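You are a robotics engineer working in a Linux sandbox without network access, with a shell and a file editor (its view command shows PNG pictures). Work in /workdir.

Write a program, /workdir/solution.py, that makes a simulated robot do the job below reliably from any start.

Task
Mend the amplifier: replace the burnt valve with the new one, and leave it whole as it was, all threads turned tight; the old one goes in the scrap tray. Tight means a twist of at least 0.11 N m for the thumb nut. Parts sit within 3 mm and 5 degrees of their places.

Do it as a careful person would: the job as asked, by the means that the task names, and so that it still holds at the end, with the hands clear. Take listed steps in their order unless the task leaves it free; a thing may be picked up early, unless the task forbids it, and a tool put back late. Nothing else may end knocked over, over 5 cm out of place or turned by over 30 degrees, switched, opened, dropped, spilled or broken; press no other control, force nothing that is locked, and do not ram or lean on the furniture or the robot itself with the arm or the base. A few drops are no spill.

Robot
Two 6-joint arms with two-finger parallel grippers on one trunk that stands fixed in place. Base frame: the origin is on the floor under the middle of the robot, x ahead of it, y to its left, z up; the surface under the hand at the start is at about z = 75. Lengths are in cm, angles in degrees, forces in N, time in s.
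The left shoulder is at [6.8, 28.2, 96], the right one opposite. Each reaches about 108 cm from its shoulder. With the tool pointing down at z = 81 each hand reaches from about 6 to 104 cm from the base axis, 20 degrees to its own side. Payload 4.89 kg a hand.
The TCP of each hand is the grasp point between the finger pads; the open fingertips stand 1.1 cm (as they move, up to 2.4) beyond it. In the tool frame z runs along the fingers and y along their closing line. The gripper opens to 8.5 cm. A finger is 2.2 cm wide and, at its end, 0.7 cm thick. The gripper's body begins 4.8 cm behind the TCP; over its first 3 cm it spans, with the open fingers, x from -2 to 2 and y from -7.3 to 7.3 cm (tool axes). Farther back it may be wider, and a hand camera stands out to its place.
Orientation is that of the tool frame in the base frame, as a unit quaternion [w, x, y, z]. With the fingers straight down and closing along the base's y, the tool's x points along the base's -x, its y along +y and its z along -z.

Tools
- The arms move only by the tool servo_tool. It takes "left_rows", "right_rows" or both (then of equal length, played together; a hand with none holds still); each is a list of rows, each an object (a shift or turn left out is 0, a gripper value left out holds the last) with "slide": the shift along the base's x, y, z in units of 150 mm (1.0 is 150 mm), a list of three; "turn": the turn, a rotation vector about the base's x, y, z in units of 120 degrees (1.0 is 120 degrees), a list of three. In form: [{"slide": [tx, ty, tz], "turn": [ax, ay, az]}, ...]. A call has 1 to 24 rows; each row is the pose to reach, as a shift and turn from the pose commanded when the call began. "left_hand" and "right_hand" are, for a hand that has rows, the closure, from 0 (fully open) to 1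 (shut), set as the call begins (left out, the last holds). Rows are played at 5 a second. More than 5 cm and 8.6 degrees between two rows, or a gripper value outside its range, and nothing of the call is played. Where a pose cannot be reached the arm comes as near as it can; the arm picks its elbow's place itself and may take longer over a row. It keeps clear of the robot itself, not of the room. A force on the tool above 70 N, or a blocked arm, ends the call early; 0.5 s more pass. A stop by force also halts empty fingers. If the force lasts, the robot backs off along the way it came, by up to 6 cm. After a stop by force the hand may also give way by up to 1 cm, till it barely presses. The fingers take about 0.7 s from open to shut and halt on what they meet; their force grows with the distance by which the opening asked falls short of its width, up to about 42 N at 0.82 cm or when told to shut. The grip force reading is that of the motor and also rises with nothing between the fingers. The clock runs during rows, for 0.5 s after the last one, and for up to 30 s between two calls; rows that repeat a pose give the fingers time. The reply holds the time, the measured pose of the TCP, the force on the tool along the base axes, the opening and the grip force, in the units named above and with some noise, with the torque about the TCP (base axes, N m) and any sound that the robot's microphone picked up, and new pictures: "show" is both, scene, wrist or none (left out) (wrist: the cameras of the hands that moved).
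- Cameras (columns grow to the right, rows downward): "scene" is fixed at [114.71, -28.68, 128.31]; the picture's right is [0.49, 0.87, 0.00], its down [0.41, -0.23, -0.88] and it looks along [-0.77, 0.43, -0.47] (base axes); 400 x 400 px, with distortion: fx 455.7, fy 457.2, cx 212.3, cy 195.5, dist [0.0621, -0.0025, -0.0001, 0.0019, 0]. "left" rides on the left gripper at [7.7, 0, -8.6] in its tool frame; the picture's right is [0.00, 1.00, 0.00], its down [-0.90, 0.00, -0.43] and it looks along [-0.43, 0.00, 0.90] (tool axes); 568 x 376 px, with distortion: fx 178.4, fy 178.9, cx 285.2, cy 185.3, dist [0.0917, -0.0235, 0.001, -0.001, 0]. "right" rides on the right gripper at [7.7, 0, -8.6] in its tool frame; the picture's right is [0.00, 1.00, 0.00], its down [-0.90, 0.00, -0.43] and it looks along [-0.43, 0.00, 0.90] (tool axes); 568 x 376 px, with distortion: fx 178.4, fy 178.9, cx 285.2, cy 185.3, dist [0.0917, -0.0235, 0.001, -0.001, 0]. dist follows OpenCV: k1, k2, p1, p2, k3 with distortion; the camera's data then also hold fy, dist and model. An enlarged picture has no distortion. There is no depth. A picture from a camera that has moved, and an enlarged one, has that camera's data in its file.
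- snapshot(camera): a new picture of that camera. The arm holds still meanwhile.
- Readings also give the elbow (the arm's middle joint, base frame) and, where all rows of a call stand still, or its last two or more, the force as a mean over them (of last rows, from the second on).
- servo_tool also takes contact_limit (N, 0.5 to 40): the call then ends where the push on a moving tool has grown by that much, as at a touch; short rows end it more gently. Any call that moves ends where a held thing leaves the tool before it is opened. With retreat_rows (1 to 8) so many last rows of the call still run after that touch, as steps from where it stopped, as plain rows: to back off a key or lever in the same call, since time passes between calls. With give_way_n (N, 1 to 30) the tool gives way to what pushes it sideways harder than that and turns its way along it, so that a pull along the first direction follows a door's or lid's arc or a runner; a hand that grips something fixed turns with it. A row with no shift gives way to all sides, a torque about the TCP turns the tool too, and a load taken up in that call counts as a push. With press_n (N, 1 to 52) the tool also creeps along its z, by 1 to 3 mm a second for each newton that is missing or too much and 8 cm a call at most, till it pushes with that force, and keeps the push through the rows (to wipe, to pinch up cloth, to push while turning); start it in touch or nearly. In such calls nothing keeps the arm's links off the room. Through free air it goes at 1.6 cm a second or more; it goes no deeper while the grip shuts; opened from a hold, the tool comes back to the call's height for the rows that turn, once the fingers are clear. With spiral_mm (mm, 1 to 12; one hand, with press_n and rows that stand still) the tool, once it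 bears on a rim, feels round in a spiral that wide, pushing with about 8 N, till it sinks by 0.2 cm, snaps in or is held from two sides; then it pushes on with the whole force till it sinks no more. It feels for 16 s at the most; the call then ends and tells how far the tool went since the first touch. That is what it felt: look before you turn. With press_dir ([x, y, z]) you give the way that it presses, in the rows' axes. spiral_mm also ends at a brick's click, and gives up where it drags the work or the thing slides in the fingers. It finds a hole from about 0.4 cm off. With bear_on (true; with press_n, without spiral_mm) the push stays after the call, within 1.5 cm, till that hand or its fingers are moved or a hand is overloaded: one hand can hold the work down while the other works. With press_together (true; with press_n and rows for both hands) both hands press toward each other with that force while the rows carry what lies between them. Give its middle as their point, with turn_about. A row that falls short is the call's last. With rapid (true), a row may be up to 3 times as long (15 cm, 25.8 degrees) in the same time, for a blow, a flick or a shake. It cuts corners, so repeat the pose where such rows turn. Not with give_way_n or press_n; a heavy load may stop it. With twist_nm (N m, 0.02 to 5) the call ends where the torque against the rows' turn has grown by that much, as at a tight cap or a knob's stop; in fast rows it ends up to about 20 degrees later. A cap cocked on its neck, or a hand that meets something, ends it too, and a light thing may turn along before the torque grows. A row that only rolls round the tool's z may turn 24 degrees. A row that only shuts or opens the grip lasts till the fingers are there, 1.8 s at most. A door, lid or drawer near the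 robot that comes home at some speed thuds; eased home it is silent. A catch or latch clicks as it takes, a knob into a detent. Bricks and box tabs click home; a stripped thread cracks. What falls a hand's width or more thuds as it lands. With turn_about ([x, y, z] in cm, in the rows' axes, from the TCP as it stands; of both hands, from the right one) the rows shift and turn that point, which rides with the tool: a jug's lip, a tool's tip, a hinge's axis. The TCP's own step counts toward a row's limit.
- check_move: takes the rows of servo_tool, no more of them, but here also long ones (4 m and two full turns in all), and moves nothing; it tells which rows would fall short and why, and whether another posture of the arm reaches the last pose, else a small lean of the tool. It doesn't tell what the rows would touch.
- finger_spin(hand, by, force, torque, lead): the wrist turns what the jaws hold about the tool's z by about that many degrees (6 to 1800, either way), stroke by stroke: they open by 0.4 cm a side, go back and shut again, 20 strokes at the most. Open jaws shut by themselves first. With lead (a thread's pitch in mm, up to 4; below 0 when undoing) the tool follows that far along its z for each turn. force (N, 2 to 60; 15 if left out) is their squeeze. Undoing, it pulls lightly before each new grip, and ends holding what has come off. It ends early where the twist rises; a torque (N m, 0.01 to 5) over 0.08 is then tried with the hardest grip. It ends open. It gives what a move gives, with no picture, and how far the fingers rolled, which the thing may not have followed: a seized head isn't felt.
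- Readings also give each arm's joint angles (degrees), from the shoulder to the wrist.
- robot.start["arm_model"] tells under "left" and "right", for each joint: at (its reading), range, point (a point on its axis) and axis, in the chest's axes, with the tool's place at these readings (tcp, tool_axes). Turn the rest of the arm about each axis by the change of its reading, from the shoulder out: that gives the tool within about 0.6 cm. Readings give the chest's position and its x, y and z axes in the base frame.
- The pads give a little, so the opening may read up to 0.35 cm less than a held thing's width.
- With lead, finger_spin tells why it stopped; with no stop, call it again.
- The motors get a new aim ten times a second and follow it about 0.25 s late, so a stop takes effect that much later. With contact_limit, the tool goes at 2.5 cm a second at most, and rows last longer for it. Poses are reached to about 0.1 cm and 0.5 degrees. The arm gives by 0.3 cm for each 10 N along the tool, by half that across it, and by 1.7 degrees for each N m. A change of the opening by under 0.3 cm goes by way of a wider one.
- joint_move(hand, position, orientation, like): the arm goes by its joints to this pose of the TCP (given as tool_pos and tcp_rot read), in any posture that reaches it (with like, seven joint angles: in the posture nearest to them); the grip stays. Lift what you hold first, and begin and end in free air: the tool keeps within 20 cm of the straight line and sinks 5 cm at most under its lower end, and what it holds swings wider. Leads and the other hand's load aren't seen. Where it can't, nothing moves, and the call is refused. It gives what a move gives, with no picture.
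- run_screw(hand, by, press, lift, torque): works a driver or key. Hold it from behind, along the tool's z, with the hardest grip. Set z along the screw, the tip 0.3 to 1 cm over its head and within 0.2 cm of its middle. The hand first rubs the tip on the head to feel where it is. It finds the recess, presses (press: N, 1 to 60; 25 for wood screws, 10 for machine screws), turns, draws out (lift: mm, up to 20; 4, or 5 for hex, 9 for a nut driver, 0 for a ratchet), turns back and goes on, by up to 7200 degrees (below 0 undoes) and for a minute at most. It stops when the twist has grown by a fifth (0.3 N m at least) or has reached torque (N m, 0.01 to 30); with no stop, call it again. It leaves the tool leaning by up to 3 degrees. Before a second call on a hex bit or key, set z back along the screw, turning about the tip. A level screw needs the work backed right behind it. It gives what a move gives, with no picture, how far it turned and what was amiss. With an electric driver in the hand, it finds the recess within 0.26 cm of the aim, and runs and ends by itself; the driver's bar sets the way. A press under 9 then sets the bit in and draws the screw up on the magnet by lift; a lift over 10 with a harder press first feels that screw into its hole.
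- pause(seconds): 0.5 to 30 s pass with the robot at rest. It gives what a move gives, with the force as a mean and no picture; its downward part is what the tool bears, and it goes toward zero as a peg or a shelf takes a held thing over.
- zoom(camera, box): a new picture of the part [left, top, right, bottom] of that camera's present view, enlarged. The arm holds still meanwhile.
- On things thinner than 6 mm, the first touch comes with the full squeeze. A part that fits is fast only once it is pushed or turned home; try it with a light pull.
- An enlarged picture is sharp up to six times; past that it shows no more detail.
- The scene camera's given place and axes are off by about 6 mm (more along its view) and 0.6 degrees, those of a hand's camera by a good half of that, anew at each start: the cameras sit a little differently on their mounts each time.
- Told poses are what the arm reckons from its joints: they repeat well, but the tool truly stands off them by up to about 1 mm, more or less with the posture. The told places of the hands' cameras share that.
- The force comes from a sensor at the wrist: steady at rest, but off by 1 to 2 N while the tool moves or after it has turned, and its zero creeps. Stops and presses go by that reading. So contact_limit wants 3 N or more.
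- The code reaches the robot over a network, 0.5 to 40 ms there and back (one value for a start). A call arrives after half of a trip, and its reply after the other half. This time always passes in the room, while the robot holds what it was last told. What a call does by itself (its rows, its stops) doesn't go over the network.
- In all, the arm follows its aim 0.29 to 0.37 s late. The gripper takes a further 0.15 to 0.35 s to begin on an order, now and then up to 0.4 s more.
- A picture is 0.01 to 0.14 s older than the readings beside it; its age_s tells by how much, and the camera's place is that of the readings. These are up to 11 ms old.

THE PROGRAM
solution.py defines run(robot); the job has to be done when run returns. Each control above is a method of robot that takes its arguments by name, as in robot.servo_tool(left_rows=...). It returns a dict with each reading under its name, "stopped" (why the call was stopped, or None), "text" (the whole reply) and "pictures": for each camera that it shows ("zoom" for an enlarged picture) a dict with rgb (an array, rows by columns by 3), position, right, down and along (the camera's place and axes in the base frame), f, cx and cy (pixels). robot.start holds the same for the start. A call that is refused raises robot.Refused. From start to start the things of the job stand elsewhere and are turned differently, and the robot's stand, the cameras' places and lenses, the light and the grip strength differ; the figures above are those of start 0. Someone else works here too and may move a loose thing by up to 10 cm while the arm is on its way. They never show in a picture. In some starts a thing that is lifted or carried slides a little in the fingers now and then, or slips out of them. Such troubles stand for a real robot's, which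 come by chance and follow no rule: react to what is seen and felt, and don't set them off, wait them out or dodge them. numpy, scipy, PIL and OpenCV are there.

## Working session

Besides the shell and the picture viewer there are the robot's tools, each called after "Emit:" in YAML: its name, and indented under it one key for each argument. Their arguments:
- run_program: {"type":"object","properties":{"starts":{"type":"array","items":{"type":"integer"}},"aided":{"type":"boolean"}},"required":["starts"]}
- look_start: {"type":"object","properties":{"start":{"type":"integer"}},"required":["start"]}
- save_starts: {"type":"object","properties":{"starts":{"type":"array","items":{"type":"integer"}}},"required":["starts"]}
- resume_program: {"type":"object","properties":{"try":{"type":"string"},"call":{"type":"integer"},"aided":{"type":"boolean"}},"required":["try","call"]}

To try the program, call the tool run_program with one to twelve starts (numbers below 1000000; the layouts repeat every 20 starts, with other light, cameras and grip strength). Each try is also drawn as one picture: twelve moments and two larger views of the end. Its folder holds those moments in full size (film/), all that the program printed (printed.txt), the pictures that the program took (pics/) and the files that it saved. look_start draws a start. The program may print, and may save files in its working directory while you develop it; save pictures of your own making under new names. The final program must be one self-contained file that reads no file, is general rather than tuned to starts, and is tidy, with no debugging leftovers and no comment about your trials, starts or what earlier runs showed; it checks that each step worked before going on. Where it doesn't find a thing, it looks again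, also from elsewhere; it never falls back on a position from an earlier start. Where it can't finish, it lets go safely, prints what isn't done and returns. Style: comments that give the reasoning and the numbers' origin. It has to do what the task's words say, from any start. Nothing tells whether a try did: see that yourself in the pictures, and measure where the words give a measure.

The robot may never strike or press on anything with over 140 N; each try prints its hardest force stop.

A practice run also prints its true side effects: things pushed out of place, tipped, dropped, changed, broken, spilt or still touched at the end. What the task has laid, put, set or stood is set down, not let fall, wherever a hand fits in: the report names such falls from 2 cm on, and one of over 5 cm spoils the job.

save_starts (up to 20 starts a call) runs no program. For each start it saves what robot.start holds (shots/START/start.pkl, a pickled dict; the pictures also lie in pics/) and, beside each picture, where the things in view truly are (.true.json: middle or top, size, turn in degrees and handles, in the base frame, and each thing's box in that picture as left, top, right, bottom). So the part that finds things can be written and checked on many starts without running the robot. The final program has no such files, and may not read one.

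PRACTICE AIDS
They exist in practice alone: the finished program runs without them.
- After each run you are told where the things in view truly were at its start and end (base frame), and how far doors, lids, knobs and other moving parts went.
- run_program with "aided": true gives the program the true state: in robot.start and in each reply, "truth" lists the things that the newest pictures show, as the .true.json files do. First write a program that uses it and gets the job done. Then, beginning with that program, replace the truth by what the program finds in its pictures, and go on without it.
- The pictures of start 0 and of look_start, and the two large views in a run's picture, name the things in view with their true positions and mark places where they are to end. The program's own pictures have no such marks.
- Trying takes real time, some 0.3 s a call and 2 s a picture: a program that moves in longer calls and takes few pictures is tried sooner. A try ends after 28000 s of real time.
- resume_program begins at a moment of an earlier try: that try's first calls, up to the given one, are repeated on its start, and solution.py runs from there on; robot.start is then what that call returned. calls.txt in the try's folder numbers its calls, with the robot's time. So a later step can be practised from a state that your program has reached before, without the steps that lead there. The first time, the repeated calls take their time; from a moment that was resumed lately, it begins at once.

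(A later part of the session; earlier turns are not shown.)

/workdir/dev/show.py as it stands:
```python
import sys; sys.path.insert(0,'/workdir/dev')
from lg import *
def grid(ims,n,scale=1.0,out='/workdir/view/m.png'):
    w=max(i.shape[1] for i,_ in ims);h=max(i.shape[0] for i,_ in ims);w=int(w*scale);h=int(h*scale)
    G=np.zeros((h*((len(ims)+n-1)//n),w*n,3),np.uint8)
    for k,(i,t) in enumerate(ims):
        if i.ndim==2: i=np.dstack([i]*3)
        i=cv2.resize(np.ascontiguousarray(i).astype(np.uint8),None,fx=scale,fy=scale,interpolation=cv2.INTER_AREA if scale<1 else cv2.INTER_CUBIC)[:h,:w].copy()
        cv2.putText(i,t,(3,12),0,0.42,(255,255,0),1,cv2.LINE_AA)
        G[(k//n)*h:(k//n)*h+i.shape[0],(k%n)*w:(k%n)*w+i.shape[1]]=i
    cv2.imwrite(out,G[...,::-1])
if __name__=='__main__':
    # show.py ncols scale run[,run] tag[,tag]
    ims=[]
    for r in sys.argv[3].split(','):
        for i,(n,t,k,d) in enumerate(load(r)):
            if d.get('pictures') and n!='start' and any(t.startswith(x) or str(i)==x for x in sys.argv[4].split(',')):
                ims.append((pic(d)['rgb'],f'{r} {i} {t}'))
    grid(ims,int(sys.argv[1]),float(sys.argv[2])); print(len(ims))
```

```bash
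cd /workdir && ls . src dev runs | head -120 && wc -l src/* dev/*.py && cat src/a_geom.py src/b_shapes.py
```

```text
.:
dev
pics
runs
shots
solution.py
src
start0
view

dev:
base.py
dbg.py
ex1.py
ex2.py
ex3.py
lay.py
lg.py
log.py
models.py
mont.py
mounts.pkl
show.py
t1.py
t2.py
t3.py
t4.py
t5.py
t6.py
t7.py
vis.py

runs:
002_start0
003_start0
004_start0
005_start0
006_start0
007_start0
008_start0
009_start0
010_start0
011_start0
012_start0
013_start0
013_start1
013_start10
013_start11
013_start2
013_start3
013_start4
013_start5
013_start6
013_start7
013_start8
013_start9
014_start0
014_start15
015_start1
015_start10
015_start11
015_start12
015_start2
015_start3
015_start4
015_start5
015_start6
015_start7
015_start8
015_start9

src:
a_geom.py
b_shapes.py
c_vision.py
   74 src/a_geom.py
   70 src/b_shapes.py
  129 src/c_vision.py
   90 dev/base.py
   21 dev/dbg.py
   23 dev/ex1.py
   74 dev/ex2.py
  247 dev/ex3.py
   12 dev/lay.py
   19 dev/lg.py
   27 dev/log.py
   15 dev/models.py
   13 dev/mont.py
   19 dev/show.py
   18 dev/t1.py
   16 dev/t2.py
   27 dev/t3.py
    9 dev/t4.py
   14 dev/t5.py
   46 dev/t6.py
   19 dev/t7.py
   23 dev/vis.py
 1005 total
import itertools
import math

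import cv2
import numpy as np
from scipy.optimize import least_squares
from scipy.spatial.transform import Rotation

X, Y, Z = np.eye(3)


def unit(v):
    return v / np.maximum(np.linalg.norm(v, axis=-1, keepdims=True), 1e-9)


def wrap(degrees):
    return (degrees + 180) % 360 - 180


def turn(degrees):
    """Rotation matrix of a rotation vector in degrees."""
    return Rotation.from_rotvec(np.array(degrees, float), degrees=True).as_matrix()


def angle(a, b):
    return math.degrees(math.acos(np.clip(unit(a) @ unit(b), -1, 1)))


def heading(v):
    return math.degrees(math.atan2(v[1], v[0]))


def level(v, z=0.0):
    return np.array([v[0], v[1], z])


def span(a, b):
    """Horizontal distance."""
    return math.hypot(a[0] - b[0], a[1] - b[1])


class Pose:
    def __init__(self, t=(0, 0, 0), R=np.eye(3)):
        self.t, self.R = np.array(t, float), R

    def __call__(self, points):
        return np.asarray(points, float) @ self.R.T + self.t

    def __matmul__(self, other):
        return Pose(self(other.t), self.R @ other.R)

    def __add__(self, shift):
        return Pose(self.t + shift, self.R)

    def inverse(self):
        return Pose(-self.R.T @ self.t, self.R.T)

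    def nudged(self, q):
        """Shifted by q[:3] and turned about its own origin by q[3:], in the outer axes."""
        return Pose(self.t + q[:3], turn(q[3:]) @ self.R)

    def toward(self, other, share):
        swing = Rotation.from_matrix(other.R @ self.R.T).as_rotvec(degrees=True)
        return self.nudged(share * np.r_[other.t - self.t, swing])

    @property
    def yaw(self):
        return heading(self.R[:, 0])

    @property
    def tilt(self):
        return angle(self.R[:, 2], Z)


# ---------------------------------------------------------------- shapes

class Shape:
    """Points on the edges of a faceted body: place, direction, the normals of the two faces
    that meet there, and whether the edge shows even when both faces do (a crease)."""

    def __init__(self, *pieces):
        rows = np.vstack(pieces)
        self.place, self.run, self.face_a, self.face_b = np.split(rows[:, :12], 4, axis=1)
        self.crease = rows[:, 12] > 0

    def contour(self, eye):
        """The points that show as edges from eye, and the normals of their planes of sight."""
        sight = eye - self.place
        a, b = (sight * self.face_a).sum(1) > 0, (sight * self.face_b).sum(1) > 0
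        shows = (a != b) | (self.crease & a & b)
        normal = unit(np.cross(self.run[shows], sight[shows]))
        return self.place[shows], normal


def edge(start, end, face_a, face_b, gap, crease=False):
    start, end = np.array(start, float), np.array(end, float)
    n = max(1, round(np.linalg.norm(end - start) / gap))
    places = start + np.outer((np.arange(n) + 0.5) / n, end - start)
    return np.c_[places, np.tile(np.r_[unit(end - start), face_a, face_b, crease], (n, 1))]


def rim(half_x, half_y, z, face, gap, at=(0, 0), hollow=False):
    """The four edges round a level rectangular face, or round a hole in it."""
    centre, rows = np.r_[at, z], []
    for out, along in ((half_x * X, half_y * Y), (half_y * Y, half_x * X)):
        for side in (out, -out):
            wall = unit(-side if hollow else side)
            rows.append(edge(centre + side - along, centre + side + along, face, wall, gap))
    return np.vstack(rows)


def lathe(profile, creases=(), gap=0.2, facets=40):
    """A turned body. The profile lists (radius, height) with the material on its left."""
    profile = np.array(profile, float)
    slope = unit(np.diff(profile, axis=0))
    normal = np.c_[slope[:, 1], -slope[:, 0]]
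    half = math.pi / facets

    def place(rz, a):
        return np.array([rz[0] * math.cos(a), rz[0] * math.sin(a), rz[1]])

    rows = []
    for k, a in enumerate(np.arange(facets) * 2 * half):
        for i in range(1, len(profile) - 1):
            if k % max(1, round(gap / (2 * half * profile[i, 0]))) == 0:
                rows.append(np.r_[place(profile[i], a), place((1, 0), a + math.pi / 2),
                                  place(normal[i - 1], a), place(normal[i], a), i in creases])
        for i in np.flatnonzero(abs(normal[:, 0]) > 0.3):
            rows.append(edge(place(profile[i], a), place(profile[i + 1], a),
                             place(normal[i], a - half), place(normal[i], a + half), gap))
    return np.vstack(rows)


def shifted(rows, by):
    return rows + np.r_[by, np.zeros(10)]


def block(x0, x1, y0, y1, z0, z1, gap):
    at, half = ((x0 + x1) / 2, (y0 + y1) / 2), ((x1 - x0) / 2, (y1 - y0) / 2)
    uprights = [edge((x, y, z0), (x, y, z1), a * X, b * Y, gap)
                for x, a in ((x0, -1), (x1, 1)) for y, b in ((y0, -1), (y1, 1))]
    return np.vstack([rim(*half, z0, -Z, gap, at), rim(*half, z1, Z, gap, at), *uprights])
```

```bash
cd /workdir && cat src/c_vision.py dev/models.py dev/vis.py dev/t3.py
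```

```text
# ---------------------------------------------------------------- seeing

class View:
    """A picture without distortion, and the camera's pose."""

    def __init__(self, picture):
        self.rgb = np.ascontiguousarray(picture['rgb'])
        self.f, self.centre = picture['f'], np.array([picture['cx'], picture['cy']])
        axes = np.column_stack([picture['right'], picture['down'], picture['along']])
        self.told = self.camera = Pose(picture['position'], Rotation.from_matrix(axes).as_matrix())
        self.open = np.ones(self.rgb.shape[:2], np.uint8)
        # In logarithms an edge is as strong in the shade as in the light; the
        # added 25 grey levels keep the grain of dark places from counting.
        self.tone = np.log(self.rgb.astype(np.float32) + 25)
        self.smooth = cv2.GaussianBlur(self.rgb.astype(np.float32) / 100, (0, 0), 0.9)
        self.fields = {}

    def project(self, points, camera=None):
        camera = camera or self.camera
        p = (points - camera.t) @ camera.R
        return self.f * p[..., :2] / np.maximum(p[..., 2:], 0.5) + self.centre

    def scale(self, point):
        """Pixels to the centimetre there."""
        return self.f / max((point - self.camera.t) @ self.camera.R[:, 2], 0.5)

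    def sample(self, image, uv, how=cv2.INTER_LINEAR):
        uv = np.asarray(uv, np.float32)
        return cv2.remap(image, uv[..., 0], uv[..., 1], how)

    def shows(self, uv):
        """Which of these pixels lie in the picture and are not hidden by the hand."""
        return self.sample(self.open, np.reshape(uv, (-1, 1, 2)), cv2.INTER_NEAREST)[:, 0] > 0

    def contour(self, shape, pose):
        """The shape's edge points (in its own frame), their pixels and their normals in the picture."""
        points, normals = shape.contour(pose.inverse()(self.camera.t))
        return points, self.project(pose(points)), unit((normals @ pose.R.T @ self.camera.R)[:, :2])

    def field(self, blur):
        """Cosine and sine of twice the direction of the edge at each pixel, faded where it is faint."""
        blur = round(max(blur, 1.0))
        if blur not in self.fields:
            soft = cv2.GaussianBlur(self.tone, (0, 0), blur)
            gx, gy = (cv2.Sobel(soft, -1, *order) * blur / 8 for order in ((1, 0), (0, 1)))
            xx, yy, xy = (gx * gx).sum(2), (gy * gy).sum(2), (gx * gy).sum(2)
            field = np.dstack([xx - yy, 2 * xy]) / (xx + yy + FAINT ** 2)[..., None]
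            self.fields[blur] = field * self.open[..., None]
        return self.fields[blur]

    def agreement(self, shape, pose, shifts=np.zeros((1, 3)), slack=0.0):
        """For each shift of the pose, how well the picture's edges follow the shape's: about
        0 for chance and 1 at best. Edges may be off by slack (cm)."""
        points, _, normals = self.contour(shape, pose)
        twice = np.c_[normals[:, 0] ** 2 - normals[:, 1] ** 2, 2 * normals[:, 0] * normals[:, 1]]
        uv = self.project(pose(points) + shifts[:, None])
        found = self.sample(self.field(slack * self.scale(pose.t)), uv)
        shown = self.sample(self.open, uv, cv2.INTER_NEAREST).sum(1)
        # A body of which little shows must not win with that little.
        return (found * twice).sum((1, 2)) / np.maximum(shown, 0.6 * len(points))

    def matches(self, shape, pose, reach):
        """For each edge point, the edge of the picture that lies within reach (pixels) across it."""
        points, uv, normals = self.contour(shape, pose)
        steps = np.arange(-reach - 1, reach + 1.01, 0.5)
        line = self.sample(self.smooth, uv[:, None] + steps[:, None] * normals[:, None])
        slope = np.linalg.norm(line[:, 2:] - line[:, :-2], axis=2)
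        before, here, after = slope[:, :-2], slope[:, 1:-1], slope[:, 2:]
        steps = steps[2:-2]
        peaks = (here >= before) & (here > after) & (here > FAINT / 2)
        best = (peaks * np.sqrt(here) * (1 - 0.6 * (steps / reach) ** 2)).argmax(1)
        at = np.arange(len(points)), best
        bend = np.minimum(before[at] - 2 * here[at] + after[at], -1e-6)
        offset = steps[best] + np.clip(0.25 * (before[at] - after[at]) / bend, -0.25, 0.25)
        margin = (reach + 1) * normals
        good = peaks[at] & self.shows(uv + margin) & self.shows(uv - margin)
        weight = here[at] / np.hypot(here[at], FAINT)
        return points[good], (uv + offset[:, None] * normals)[good], (normals * weight[:, None])[good]

    def plan(self, image, centre, half, cell):
        """The picture as a map of the level plane through centre, and the place of each of its cells."""
        ticks = np.arange(-half, half, cell)
        places = centre + ticks[:, None, None] * X + ticks[None, :, None] * Y
        return self.sample(image, self.project(places)), places


FAINT = 0.04   # slope of the tone per pixel: twice that of the grain
PIXEL = 0.7    # how far a matched edge may miss before it counts for less
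HELD = 1e-3    # as a spread: this coordinate is not free


def solve(misses, start, spread, prior):
    """Least squares in which wrong matches fade out; spread is the doubt about each unknown."""
    def scaled(q):
        m = misses(q * spread) / PIXEL
        return np.r_[np.sign(m) * np.sqrt(np.log1p(m * m)), prior * q]
    return least_squares(scaled, start / spread, method='lm', diff_step=None, x_scale=1.0, max_nfev=200).x * spread


def fit(views, shape, guess, spread, frame=Pose(), reaches=(5, 3, 2)):
    """The pose near guess that lays the shape's edges on those of the pictures, and the agreement.
    Guess, result and spread (3 shifts, 3 turns) are in the given frame."""
    spread, q = np.array(spread, float), np.zeros(6)
    for reach in reaches:
        pairs = [(view, *view.matches(shape, frame @ guess.nudged(q), reach)) for view in views]

        def misses(q):
            pose = frame @ guess.nudged(q)
            return np.concatenate([((view.project(pose(p)) - uv) * n).sum(1) for view, p, uv, n in pairs])
        q = solve(misses, q, spread, 1.0)
    pose = guess.nudged(q)
    return pose, float(np.mean([view.agreement(shape, frame @ pose)[0] for view in views]))


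def lattice(radius, step, axes=(X, Y)):
    ticks = np.arange(-round(radius / step), round(radius / step) + 1) * step
    shifts = np.array([a * axes[0] + b * axes[1] for a in ticks for b in ticks])
    return shifts[np.linalg.norm(shifts, axis=1) <= radius + 1e-6]


def search(views, shape, poses, shifts, step, keep=1):
    """The best shifts of the given poses, best first, as (agreement, pose)."""
    found = []
    for pose in poses:
        score = np.mean([view.agreement(shape, pose, shifts, 0.6 * step) for view in views], axis=0)
        found.append((score.max(), pose + shifts[score.argmax()]))
    return sorted(found, key=lambda pair: -pair[0])[:keep]


SLOTS = np.arange(-5, 6) * 1.2
HOLE = lathe([(0.6, 1.5), (0.32, 1.5), (0.32, 1.2)], gap=0.15)
GUARD_EDGES = np.vstack([rim(2.2, 10, 1.5, Z, 0.35),
    *(edge((x, -10, 0), (x, 10, 0), np.sign(x) * X, -Z, 0.35) for x in (-2.2, 2.2)),
    *(rim(1.4, 0.2, 1.5, Z, 0.5, (0, y), hollow=True) for y in SLOTS)])
GUARD = Shape(GUARD_EDGES, shifted(HOLE, 8.5 * Y), shifted(HOLE, -8.5 * Y))
NUT_EDGES = lathe([(0, 0), (1.08, 0), (1.08, 1.5), (0, 1.5)], creases=[2], gap=0.17)
NUT = Shape(NUT_EDGES)
TOP = Shape(GUARD_EDGES, shifted(NUT_EDGES, (0, 8.5, 1.5)), shifted(NUT_EDGES, (0, -8.5, 1.5)))
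NUT_EDGES = lathe([(0, 0), (1.07, 0), (1.07, 1.48), (0, 1.48)], creases=[2], gap=0.17)
NUT = Shape(NUT_EDGES)
CAN = Shape(lathe([(0, 0), (1.44, 0), (1.44, 6.8), (1.3, 7.02), (0.51, 7.02), (0.51, 6.8)], creases=[3, 4], gap=0.25))
GLASS = lathe([(0, 0.6), (0.85, 0.6), (1.04, 0.78), (1.04, 4.47), (0.92, 4.9), (0.62, 5.2), (0.2, 5.33), (0, 5.33)], creases=[3])
VALVE = Shape(GLASS, lathe([(0, 1.75), (0.93, 1.75), (0.93, 1.8)]))
BURNT = Shape(GLASS)
import sys; sys.path.insert(0,'/workdir/dev')
from show import *
for f in ('src/a_geom.py','src/b_shapes.py','src/c_vision.py','dev/models.py'): exec(open('/workdir/'+f).read())
def draw(v,shape,pose,col=(0,255,255),im=None,k=2):
    im=cv2.resize(v.rgb,None,fx=k,fy=k,interpolation=cv2.INTER_CUBIC) if im is None else im
    for u in v.contour(shape,pose)[1]:
        if abs(u).max()<5000: cv2.circle(im,tuple(np.round(((u+.5)*k-.5)*8).astype(int).tolist()),6,col,-1,cv2.LINE_AA,3)
    return im
def truth(d,name): return [t for t in d.get('truth',[]) if t['name']==name]
def logs():
    M=pickle.load(open('/workdir/dev/mounts.pkl','rb'))
    for s in range(12):
        if s in (9,10): continue
        yield s,load('014_start0' if s==0 else f'015_start{s}'),M[s]
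def view(d,q):
    v=View(pic(d)); v.camera=v.told@Pose().nudged(q[:6]); return v
def tool(d,side='left'):
    w=d[side+'_tcp_rot']; return Pose(d[side+'_tool_pos'],Rotation.from_quat([*w[1:],w[0]]).as_matrix())
def tagged(L,tag):
    last=None
    for n,t,k,d in L:
        if 'clock' in d: last=d
        if t==tag and k.get('camera')=='left': yield d,last
from vis import *
import time
def calib(views,guess):
    pairs=[]
    for v in views:
        s,p=search([v],TOP,[guess],lattice(1.2,0.1),0.1)[0]
        p,a=fit([v],TOP,p,[.3,.3,.4,.5,.5,.5],reaches=(7,5,3,2))
        pairs.append((v,*v.matches(TOP,p,2)))
    spread=np.array([.4,.4,.4,.4,.4,.4, 1,1,1,HELD,HELD,2]); q=np.zeros(12)
    for it in range(3):
        def misses(q):
            m=Pose().nudged(q[:6]); pose=guess.nudged(q[6:])
            return np.concatenate([((v.project(pose(p),v.told@m)-uv)*n).sum(1) for v,p,uv,n in pairs])
        if it==0: q=least_squares(lambda q: np.r_[misses(q),q/spread],q).x
        q=solve(misses,q,spread,1.0); r=misses(q)
        for v in views: v.camera=v.told@Pose().nudged(q[:6])
        pairs=[(v,*v.matches(TOP,guess.nudged(q[6:]),2)) for v in views]
    return q,r
if __name__=='__main__':
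  ims=[]; mounts={}
  for s in range(12):
    L=load(f'013_start{s}'); c=truth(L[0][3],'valve guard')[0]['centre']
    views=[View(pic(d)) for n,t,k,d in L if t.startswith(('cal','over0z'))]
    t0=time.time(); guess=Pose([c[0],c[1],86.5]); q,r=calib(views,guess); mounts[s]=q
    print(s,np.round(q[:6],2),np.round(q[[6,7,8,11]],3),'mad',round(np.median(abs(r)),2),len(r),[round(float(v.agreement(TOP,guess.nudged(q[6:]))[0]),2) for v in views],round(time.time()-t0,1))
    if s==0: ims=[(draw(v,TOP,guess.nudged(q[6:])),'') for v in views[:4]]
  grid(ims,2,0.8); pickle.dump(mounts,open('dev/mounts.pkl','wb'))
```

```bash
cd /workdir && cat dev/base.py dev/ex3.py dev/log.py dev/lg.py dev/show.py dev/dbg.py dev/t7.py
```

```text
import math
import numpy as np
import cv2
from scipy.spatial.transform import Rotation as Rot

DOWN = np.array([[-1.0, 0, 0], [0, 1, 0], [0, 0, -1]])


def rz(deg):
    return Rot.from_euler('z', deg, degrees=True).as_matrix()


def ry(deg):
    return Rot.from_euler('y', deg, degrees=True).as_matrix()


def rx(deg):
    return Rot.from_euler('x', deg, degrees=True).as_matrix()


def qmat(q):
    return Rot.from_quat([q[1], q[2], q[3], q[0]]).as_matrix()


def matq(R):
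    q = Rot.from_matrix(R).as_quat()
    return [float(q[3]), float(q[0]), float(q[1]), float(q[2])]


class Arm:
    def __init__(self, robot, side):
        self.robot, self.side = robot, side
        self.take(robot.start)
        self.p, self.R = self.pos.copy(), self.rot.copy()

    def take(self, r):
        s = self.side
        self.last = r
        self.pos = np.array(r[s + '_tool_pos'], float)
        self.rot = qmat(r[s + '_tcp_rot'])
        self.force = np.array(r[s + '_wrist_force'], float)
        self.torque = np.array(r[s + '_ft_torque'], float)
        self.width = r[s + '_width']
        self.grip = r[s + '_gripper_force']
        return r

    def sync(self):
        self.p, self.R = self.pos.copy(), self.rot.copy()

    def rows(self, rows, hand=None, **kw):
        a = {self.side + '_rows': rows}
        if hand is not None:
            a[self.side + '_hand'] = hand
        return self.take(self.robot.servo_tool(**a, **kw))

    def move(self, p=None, R=None, hand=None, step=3.0, turn=8.0, hold=0, **kw):
        p = self.p if p is None else np.array(p, float)
        R = self.R if R is None else R
        while True:
            d = p - self.p
            w = Rot.from_matrix(R @ self.R.T).as_rotvec(degrees=True)
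            n = max(1, math.ceil(np.linalg.norm(d) / step), math.ceil(np.linalg.norm(w) / turn))
            m = min(n, 24 - hold)
            rows = [{'slide': (d * (i + 1) / n / 15).tolist(), 'turn': (w * (i + 1) / n / 120).tolist()} for i in range(m)]
            if m == n:
                rows += [rows[-1]] * hold
            r = self.rows(rows, hand, **kw)
            if r['stopped']:
                self.sync()
                return r
            self.p = self.p + d * m / n
            self.R = Rot.from_rotvec(w * m / n, degrees=True).as_matrix() @ self.R
            if m == n:
                return r


CAM = np.array([7.7, 0, -8.6])
ALONG = np.array([-0.431, 0, 0.902])


def project(pic, P):
    d = np.asarray(P, float) - pic['position']
    z = d @ pic['along']
    x, y = d @ pic['right'] / z, d @ pic['down'] / z
    if 'dist' in pic and pic['dist'] is not None:
        k1, k2, p1, p2, k3 = pic['dist']
        r2 = x * x + y * y
        g = 1 + k1 * r2 + k2 * r2 ** 2 + k3 * r2 ** 3
        x, y = x * g + 2 * p1 * x * y + p2 * (r2 + 2 * x * x), y * g + p1 * (r2 + 2 * y * y) + 2 * p2 * x * y
    return np.stack([pic['f'] * x + pic['cx'], pic.get('fy', pic['f']) * y + pic['cy']], -1)
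BASE = {'left': np.array([6, 42.]), 'right': np.array([6, -42.])}
def cl(w): return 1 - w / 8.5

class Stop(Exception): pass

def run(robot):
    robot = Logged(robot)
    L, R = Arm(robot, 'left'), Arm(robot, 'right')
    lens = {s: robot.start['pictures'][s] for s in ('left', 'right')}
    known = {}
    ev = open('events.txt', 'w')
    def note(*a, loud=False):
        print(*a, file=ev, flush=True)
        if loud: print(*a)
    held = {'name': None}
    def upd(r):
        nuts = [t for t in r.get('truth', []) if t['name'] == 'thumb nut']
        for t in r.get('truth', []):
            n = t['name']
            if n == 'thumb nut':
                if 'nut0' not in known:
                    if len(nuts) == 2:
                        nuts.sort(key=lambda t: -t['centre'][1]); known['nut0'], known['nut1'] = nuts
                    continue
                n = min(('nut0', 'nut1'), key=lambda k: np.linalg.norm(np.array(known[k]['centre']) - t['centre']))
                if held['name'] in ('nut0', 'nut1'):
                    o = 'nut1' if held['name'] == 'nut0' else 'nut0'
                    n = o if np.linalg.norm(np.array(known[o]['centre']) - t['centre']) < 1 else held['name']
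            if n in known and n != held['name'] and n in ('nut0', 'nut1', 'valve guard', 'new valve', 'screening can', 'burnt valve', 'scrap tray', 'amplifier', 'valve holder'):
                d = np.array(t['centre']) - known[n]['centre']
                if np.linalg.norm(d) > 0.35: note(f"MOVED t={r['clock']} {n} by {np.round(d,1)} yaw {known[n]['yaw']}->{t['yaw']} tilt {t['tilt']} L={L.pos}", loud=True)
            known[n] = t
        return r
    def at(name):
        t = known[name]; return np.array(t.get('centre', t.get('top')))
    upd(robot.start)
    def peek(A, P, mag, tag):
        robot.tag = tag
        Rc = A.rot @ np.array([[0, -0.902, -0.431], [1, 0, 0], [0, -0.431, 0.902]])
        pic = dict(lens[A.side], position=A.pos + A.rot @ CAM, right=Rc[:, 0], down=Rc[:, 1], along=Rc[:, 2])
        r = upd(zoom_at(robot, A.side, pic, P, 188 / mag)); robot.tag = ''
        return r
    def snap(cam, tag):
        robot.tag = tag; r = upd(robot.snapshot(camera=cam)); robot.tag = ''
        return r
    def inhand(A, tag):
        n = held['name']
        if not n: return
        t = known[n]
        rel = A.rot.T @ (np.array(t['centre']) - A.pos)
        note(f"  inhand {tag} {n} t={A.last['clock']} rel={np.round(rel, 2)} tilt={t['tilt']} yaw={t['yaw']} w={A.width}")
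        if held.get('rel') is not None and np.linalg.norm(rel - held['rel']) > 0.25:
            note(f"SLID {tag} {n} t={A.last['clock']} by {np.round(rel - held['rel'], 2)} tilt={t['tilt']} w={A.width} at {A.pos}", loud=True)
        held['rel'] = rel
        return rel
    def free(A, p, Rm=None, **kw):
        r = upd(A.move(p, Rm, **kw))
        if r['stopped']:
            note('STOP', r['clock'], r['stopped'], A.pos, A.force, A.width, held['name'], loud=True)
            upd(robot.pause(seconds=1.5))
            inhand(A, 'stop')
            snap(A.side, 'stop'); snap('scene', 'stop')
            if held['name']: note('  lies', known[held['name']], loud=True)
            raise Stop
        if np.linalg.norm(A.pos - A.p) > 0.15:
            note('  resync', A.pos - A.p); A.sync()
            r = upd(A.move(p, Rm, **kw))
        inhand(A, 'move')
        return r
    def feel(A, p, lim=5, **kw):
        p0 = A.p.copy(); R0 = A.R
        r = upd(A.move(p, contact_limit=lim, **kw))
        if r['stopped']:
            d = np.array(p) - p0
            A.p = p0 + d * ((A.pos - p0) @ d) / (d @ d); A.R = R0
        note('  feel', r['clock'], r['stopped'], A.pos, A.force, [l for l in r['text'].split('\n') if 'heard' in l])
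        inhand(A, 'feel')
        return r
    def roll(A, deg, dz=0.0, hand=None, wait=0, per=23.9, **kw):
        n = math.ceil(abs(deg) / per)
        rows = [{}] * wait + [{'slide': [0, 0, dz * (i + 1) / n / 15], 'turn': [0, 0, deg * (i + 1) / n / 120]} for i in range(n)]
        r = upd(A.rows(rows, hand, **kw))
        if r['stopped']:
            A.R = rz(math.degrees(math.atan2(-A.rot[1, 0], -A.rot[0, 0]))) @ DOWN; A.p = A.pos.copy()
        else: A.p = A.p + [0, 0, dz]; A.R = rz(deg) @ A.R
        return r
    def j7(A): return A.last[A.side + '_joint angles'][6] * (1 if A.side == 'left' else -1)
    def yaw(A): return math.degrees(math.atan2(-A.R[1, 0], -A.R[0, 0]))
    def toyaw(A, y):
        d = (y - yaw(A) + 180) % 360 - 180
        if abs(j7(A) + d) > 172: d -= 360 * np.sign(d)
        if abs(d) > 0.5: roll(A, d)
    def spot(xy): return np.array([xy[0], xy[1], 0.0])
    def Z(z): return np.array([0, 0, z])
    def Y(y): return rz(y) @ DOWN
    def grip(A, name, w):
        held.update(name=name, rel=None); upd(A.move(hand=cl(w))); inhand(A, 'grip')
    def release(A, w):
        upd(A.move(hand=cl(w))); inhand(A, 'release'); held.update(name=None, rel=None)
    def travel(A, xy, z, y=None):
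        if A.p[2] < z - 0.1: free(A, spot(A.p) + Z(z))
        if y is not None: toyaw(A, y)
        free(A, spot(xy) + Z(max(z, A.p[2])))
    c = spot(at('valve guard'))
    RP = [38, -30, 112]; LP = [42, 42, 110]
    free(R, RP)
    free(L, c + [0, 14, 108], DOWN, hold=1); snap('left', 'over0')
    for k in ('nut0', 'nut1'): known[k] = dict(known[k])
    studs = [c + [0, 8.5, 0], c - [0, 8.5, 0]]
    taken = []
    def park(half_v, clear, prefer):
        v = spot(at('new valve')) - c
        best = None
        for u in np.arange(-8, 3, 1.0):
            for w in np.arange(-14, 50, 1.0):
                if abs(w) - half_v < 10 + clear + 3 and (u > -8 or half_v): continue
                def dist(q): return math.hypot(q[0] - u, max(0, abs(q[1] - w) - half_v))
                if dist(v) < clear + 2.5 or dist([4, 17]) < clear + 3: continue
                if any(math.hypot(q[0] - u, max(0, abs(q[1] - w) - half_v - h)) < clear + 2 for q, h in taken): continue
                if np.linalg.norm(c[:2] + [u, w] - BASE['left']) > 86: continue
                s = math.hypot(u - prefer[0], w - prefer[1])
                if best is None or s < best[0]: best = (s, u, w)
        taken.append((best[1:], half_v)); note('park', best)
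        return c + [best[1], best[2], 0]
    def hover(A, name, z, y, w, mag, ztop):
        for k in range(3):
            p = spot(at(name))
            travel(A, p, 95, y)
            free(A, p + Z(z), hand=cl(w), hold=1); peek(A, p + Z(ztop), mag, 'hover ' + name)
            if np.linalg.norm(spot(at(name)) - p) < 0.25: return p
            free(A, p + Z(max(z, 95))); snap(A.side, 'moved ' + name)
        return p
    try:
        # nuts off
        for k in (0, 1):
            n = f'nut{k}'
            p = hover(L, n, 94, 0, 3.4, 4, 89.5)
            toyaw(L, yaw(L) - j7(L) - 165 + 0.0) if False else roll(L, -165 - j7(L))
            feel(L, p + Z(90.6))
            held.update(name=n, rel=None)
            for s in range(6):
                upd(L.move(hand=cl(1.4)))
                r = roll(L, 330, 0.0733)
                if r['stopped']: note('stroke', r['stopped'], loud=True)
                upd(L.move(hand=cl(3.3))); roll(L, -330)
            r = upd(L.take(robot.finger_spin(hand='left', by=-600, force=30, lead=-0.8))); L.sync()
            note('spin', r['clock'], r['stopped'], L.width, L.pos)
            L.R = Y(yaw(L)); free(L, p + Z(94), Y(yaw(L)))
            peek(L, L.pos - Z(1.2), 4, 'held ' + n)
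            q = park(0, 3, (-8, 8.5 - 17 * k))
            travel(L, q, 94, 0)
            free(L, q + Z(79.5)); feel(L, q + Z(77.0)); release(L, 3.4)
            free(L, q + Z(84)); peek(L, q + Z(76.5), 4, 'parked ' + n)
        # guard off
        p = hover(L, 'valve guard', 94, -90, 6.5, 2, 88)
        feel(L, p + Z(88.4)); grip(L, 'valve guard', 3.6); peek(L, L.pos, 1.6, 'gripped guard')
        free(L, p + Z(94), step=1.5); peek(L, L.pos, 1.6, 'held guard')
        g = park(10, 4, (-4, 30))
        travel(L, g, 94); free(L, g + Z(79.5)); feel(L, g + Z(76.5)); release(L, 6.5)
        free(L, g + Z(88)); peek(L, g + Z(76.5), 1.3, 'parked guard')
        # can off
        p = hover(L, 'screening can', 94, -90, 5, 2.5, 83)
        feel(L, p + Z(86.2)); grip(L, 'screening can', 2.2); peek(L, L.pos - Z(2), 3, 'gripped can')
        free(L, p + Z(94), step=1.0); peek(L, L.pos - Z(2), 3, 'held can')
        free(L, p + [-7, 0, 94]); free(L, p + [-7, 0, 98])
        q = park(0, 3.5, (-8, 0)); travel(L, q, 98, 0)
        free(L, q + Z(84)); feel(L, q + Z(81)); release(L, 5)
        free(L, q + Z(90)); peek(L, q + Z(80), 3, 'parked can')
        free(L, q + Z(98)); travel(L, c + [0, 0, 0], 98, 0); peek(L, c + Z(82), 1.7, 'amp open')
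        # burnt valve
        snap('scene', 'mid')
        tr = spot(at('scrap'))
        A = L
        if np.linalg.norm(tr[:2] - BASE['left']) > 82 and np.linalg.norm(c[:2] - BASE['right']) < 87.5:
            A = R; free(L, LP); free(R, c + [-5, -10, 100])
        p = hover(A, 'burnt valve', 94, -90 if A is L else 90, 4, 3, 84)
        feel(A, p + Z(84.6)); grip(A, 'burnt valve', 1.3); peek(A, A.pos - Z(2), 3, 'gripped burnt')
        free(A, p + Z(87), step=0.5); free(A, p + Z(96)); peek(A, A.pos - Z(2), 3, 'held burnt')
        travel(A, tr, 96, 0); peek(A, tr + Z(76), 1.7, 'over tray')
        if np.linalg.norm(spot(at('scrap')) - tr) > 0.5: tr = spot(at('scrap')); free(A, tr + Z(96))
        T = ry(-55) @ DOWN
        free(A, tr + [-2.2, 0, 88], T); free(A, tr + [-2.2, 0, 81]); feel(A, tr + [-2.2, 0, 77.5], 4); release(A, 3.6)
        free(A, tr + [-4, 0, 88]); free(A, tr + [-2, 0, 98], DOWN); peek(A, tr + Z(76), 2.5, 'in tray'); note('burnt', known['burnt valve'], tr, loud=True)
        if A is R: free(R, RP)
        # new valve
        travel(L, c, 97, -90); free(L, c + Z(94), hold=1); peek(L, c + Z(80), 3, 'socket')
        v = spot(at('new valve')) - c
        yv = 0 if (abs(v[1]) < 18 and abs(v[0]) < 12 and v[0] < -5) or v[0] > 12 else -90
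        if abs(v[1]) > 12 and v[0] > -5: yv = -90
        if v[0] > 12 and abs(v[1]) < 14: yv = 180
        p = hover(L, 'new valve', 92 , yv, 4.2, 3, 79)
        free(L, p + Z(85)); peek(L, p + Z(79), 4, 'close new valve')
        if np.linalg.norm(spot(at('new valve')) - p) > 0.25: p = hover(L, 'new valve', 85, yv, 4.2, 3, 79)
        feel(L, p + Z(80.4)); grip(L, 'new valve', 1.3); peek(L, L.pos - Z(2), 3, 'gripped new')
        travel(L, c, 97, -90); peek(L, L.pos - Z(2), 3, 'held new')
        off = spot(at('new valve') - L.pos); 
        if np.linalg.norm(off) < 0.12: off *= 0
        c = spot(at('amplifier')) - [3, 0, 0]
        free(L, c - off + Z(87)); peek(L, c + Z(81), 3, 'new over socket')
        dz = L.pos[2] - at('new valve')[2]
        feel(L, c - off + Z(82.2 + dz - 0.5), 16); release(L, 4); note('new', known['new valve'], loud=True)
        free(L, c + Z(94), hold=1); peek(L, c + Z(82), 3, 'seated')
        # can
        p = hover(L, 'screening can', 90, 0, 5, 3, 81)
        feel(L, p + Z(82)); grip(L, 'screening can', 2.2); peek(L, L.pos - Z(2), 3, 'gripped can2')
        travel(L, c, 98, -90); peek(L, L.pos - Z(2), 3, 'held can2')
        off = spot(at('screening can') - L.pos)
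        if np.linalg.norm(off) < 0.12: off *= 0
        dz = L.pos[2] - at('screening can')[2]
        free(L, c - off + Z(93.5)); feel(L, c - off + Z(82.7 + dz - 0.4), 8); release(L, 5); note('can', known['screening can'], loud=True)
        free(L, c + Z(95))
        # guard
        p = hover(L, 'valve guard', 88, -90, 6.5, 1.3, 76.5)
        feel(L, p + Z(77.6)); grip(L, 'valve guard', 3.6); peek(L, L.pos, 1.6, 'gripped guard2')
        travel(L, c, 94); peek(L, L.pos, 1.6, 'held guard2')
        off = spot(at('valve guard') - L.pos)
        if np.linalg.norm(off) < 0.12: off *= 0
        dz = L.pos[2] - at('valve guard')[2]
        free(L, c - off + Z(91.5)); feel(L, c - off + Z(87.2 + dz - 0.3), 5); release(L, 6.5); note('guard', known['valve guard'], loud=True)
        free(L, c + Z(95))
        for k in (0, 1):
            n = f'nut{k}'; s = c + [0, 8.5 - 17 * k, 0]
            travel(L, s, 94, 0); free(L, s + Z(94), hold=1); peek(L, s + Z(88.5), 4, f'stud{k}')
            p = hover(L, n, 84, 0, 3.6, 4, 76.5)
            feel(L, p + Z(77.7)); grip(L, n, 1.4); peek(L, L.pos - Z(1.2), 4, 'gripped2 ' + n)
            travel(L, s, 94); peek(L, L.pos - Z(1.2), 4, 'held2 ' + n)
            off = spot(at(n) - L.pos)
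            if np.linalg.norm(off) < 0.12: off *= 0
            roll(L, 165 - j7(L)); off = spot(at(n) - L.pos)
            if np.linalg.norm(off) < 0.12: off *= 0
            dz = L.pos[2] - at(n)[2]
            feel(L, s - off + Z(89.2 + dz - 0.3), 4); note('nut on', known[n], loud=True)
            for st in range(9):
                t0 = L.torque[2]
                r = roll(L, -330, -0.0733, twist_nm=0.2)
                note('tighten', st, r['clock'], r['stopped'], L.torque, L.force, known[n]['centre'], known[n]['yaw'])
                upd(L.move(hand=cl(3.3)))
                if r['stopped']: break
                L.p[:2] = s[:2]
                roll(L, 165 - j7(L)); upd(L.move(hand=cl(1.4)))
            held.update(name=None, rel=None)
            note('nut', st, known[n], loud=True)
            free(L, s + Z(95), Y(yaw(L))); toyaw(L, 0)
        free(L, LP)
        snap('scene', 'end')
    except Stop:
        pass

import pickle, atexit


class Logged:
    """Development only: records every call and reply."""
    def __init__(self, robot):
        self._r = robot
        self.start = robot.start
        self.Refused = robot.Refused
        self._f = open('log.pkl', 'wb')
        self.tag = ''
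        self._put('start', {}, robot.start)

    def _put(self, name, kw, r):
        d = dict(r)
        d['pictures'] = {c: {**p, 'rgb': cv2.imencode('.png', p['rgb'])[1]} for c, p in r.get('pictures', {}).items()}
        pickle.dump((name, self.tag, kw, d), self._f)
        self._f.flush()

    def __getattr__(self, name):
        fn = getattr(self._r, name)
        def call(**kw):
            r = fn(**kw)
            self._put(name, kw, r)
            return r
        return call
import pickle,sys,numpy as np,cv2
def load(path):
    out=[]
    with open(path if path.endswith('.pkl') else f'/workdir/runs/{path}/log.pkl','rb') as f:
        while True:
            try: out.append(pickle.load(f))
            except EOFError: break
    return out
def pic(d,cam=None):
    ps=d['pictures']; p=dict(ps[cam] if cam else list(ps.values())[0]); p['rgb']=cv2.imdecode(p['rgb'],1)
    for k in ('position','right','down','along'): p[k]=np.array(p[k],float)
    return p
if __name__=='__main__':
    L=load(sys.argv[1]); t0,t1=float(sys.argv[2]),float(sys.argv[3]); names=sys.argv[4:]
    for i,(n,tag,kw,d) in enumerate(L):
        if t0<=d.get('clock',-1)<=t1:
            s='right' if 'right_rows' in kw or kw.get('hand')=='right' or kw.get('camera')=='right' else 'left'
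            k={a:(len(b) if 'rows' in a else (round(b,2) if isinstance(b,float) else b)) for a,b in kw.items() if a not in('box','camera')}
            print(i,n[:5],tag,k,d['clock'],d[s+'_tool_pos'],'F',d[s+'_wrist_force'],'w',d[s+'_width'],'g',d[s+'_gripper_force'],(d['stopped'] or '')[:60],[l for l in d['text'].split('\n') if 'heard' in l],[(t['centre'],t['tilt']) for t in d.get('truth',[]) if t['name'] in names])
import sys; sys.path.insert(0,'/workdir/dev')
from lg import *
def grid(ims,n,scale=1.0,out='/workdir/view/m.png'):
    w=max(i.shape[1] for i,_ in ims);h=max(i.shape[0] for i,_ in ims);w=int(w*scale);h=int(h*scale)
    G=np.zeros((h*((len(ims)+n-1)//n),w*n,3),np.uint8)
    for k,(i,t) in enumerate(ims):
        if i.ndim==2: i=np.dstack([i]*3)
        i=cv2.resize(np.ascontiguousarray(i).astype(np.uint8),None,fx=scale,fy=scale,interpolation=cv2.INTER_AREA if scale<1 else cv2.INTER_CUBIC)[:h,:w].copy()
        cv2.putText(i,t,(3,12),0,0.42,(255,255,0),1,cv2.LINE_AA)
        G[(k//n)*h:(k//n)*h+i.shape[0],(k%n)*w:(k%n)*w+i.shape[1]]=i
    cv2.imwrite(out,G[...,::-1])
if __name__=='__main__':
    # show.py ncols scale run[,run] tag[,tag]
    ims=[]
    for r in sys.argv[3].split(','):
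        for i,(n,t,k,d) in enumerate(load(r)):
            if d.get('pictures') and n!='start' and any(t.startswith(x) or str(i)==x for x in sys.argv[4].split(',')):
                ims.append((pic(d)['rgb'],f'{r} {i} {t}'))
    grid(ims,int(sys.argv[1]),float(sys.argv[2])); print(len(ims))

def tr(r, name):
    return [t for t in r['truth'] if t['name'] == name]

def zoom_at(robot, cam, pic, P, half):
    u, v = project(pic, P)
    H, W = pic['rgb'].shape[:2]
    hw = half * W / H
    u = min(max(u, hw), W - hw); v = min(max(v, half), H - half)
    box = [int(u - hw), int(v - half), int(u + hw), int(v + half)]
    return robot.zoom(camera=cam, box=box)

def say(tag, A):
    r = A.last
    extra = [l for l in r['text'].split('\n') if not l.startswith(('left_', 'right_', 'chest', 'clock', 'left joints', 'right joints'))]
    print(f"{tag}: t={r['clock']} pos={A.pos} F={A.force} T={A.torque} w={A.width} g={A.grip} {[e[:150] for e in extra]}")

def tell(r, *names):
    for t in r.get('truth', []):
        if t['name'] in names:
            print('    truth', t['name'], t.get('centre', t.get('top')), t.get('yaw'), t.get('tilt'), t.get('foot_top_z'))
from vis import *
ims=[]
FLIP=np.diag([-1.,1,-1])
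for name,sh,tags,h,nom in [('thumb nut',NUT,['held nut0','held2 nut0','held2 nut1','gripped2 nut0'],1.5,2.6),('screening can',CAN,['held can','held can2','gripped can2'],7,7),('new valve',VALVE,['gripped new','held new','new over socket'],5.7,5.35),('valve guard',GUARD,['held guard','held guard2'],1.5,2.2)]:
  for tag in tags:
    E=[]
    for s,L,q in logs():
        for d,last in tagged(L,tag):
            T=tool(last); v=view(d,q)
            t=min(truth(d,name),key=lambda t:np.linalg.norm(np.array(t['centre'])-T.t),default=None)
            if t is None or np.linalg.norm(np.array(t['centre'])-T.t)>5: continue
            foot=T.inverse()(np.array(t['centre'])-h/2*Z+q[6:9])
            g=Pose([0,0,nom],FLIP@(turn([0,0,90]) if sh is GUARD else np.eye(3)))
            sc,p=search([v],sh,[T@g],lattice(.8,.08,(T.R[:,0],T.R[:,2])),.08)[0]
            p,a=fit([v],sh,T.inverse()@p,[.2,.05,.2,.5,2,.5],T)
            e=np.r_[p.t-foot,math.degrees(p.R[0,2]),a]; E.append(e)
            if abs(e[0])>.12 or abs(e[2])>.25 : ims.append((draw(v,sh,T@p),f'{s} {tag} {np.round(e,2)} {t["tilt"]}'))
    E=np.array(E); print(tag,len(E),'mean',np.round(E.mean(0),2),'sd',np.round(E.std(0),2),'max',np.round(abs(E).max(0),2),'min a',E[:,4].min().round(2))
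print(len(ims)); grid(ims[:9],3,.55)
```

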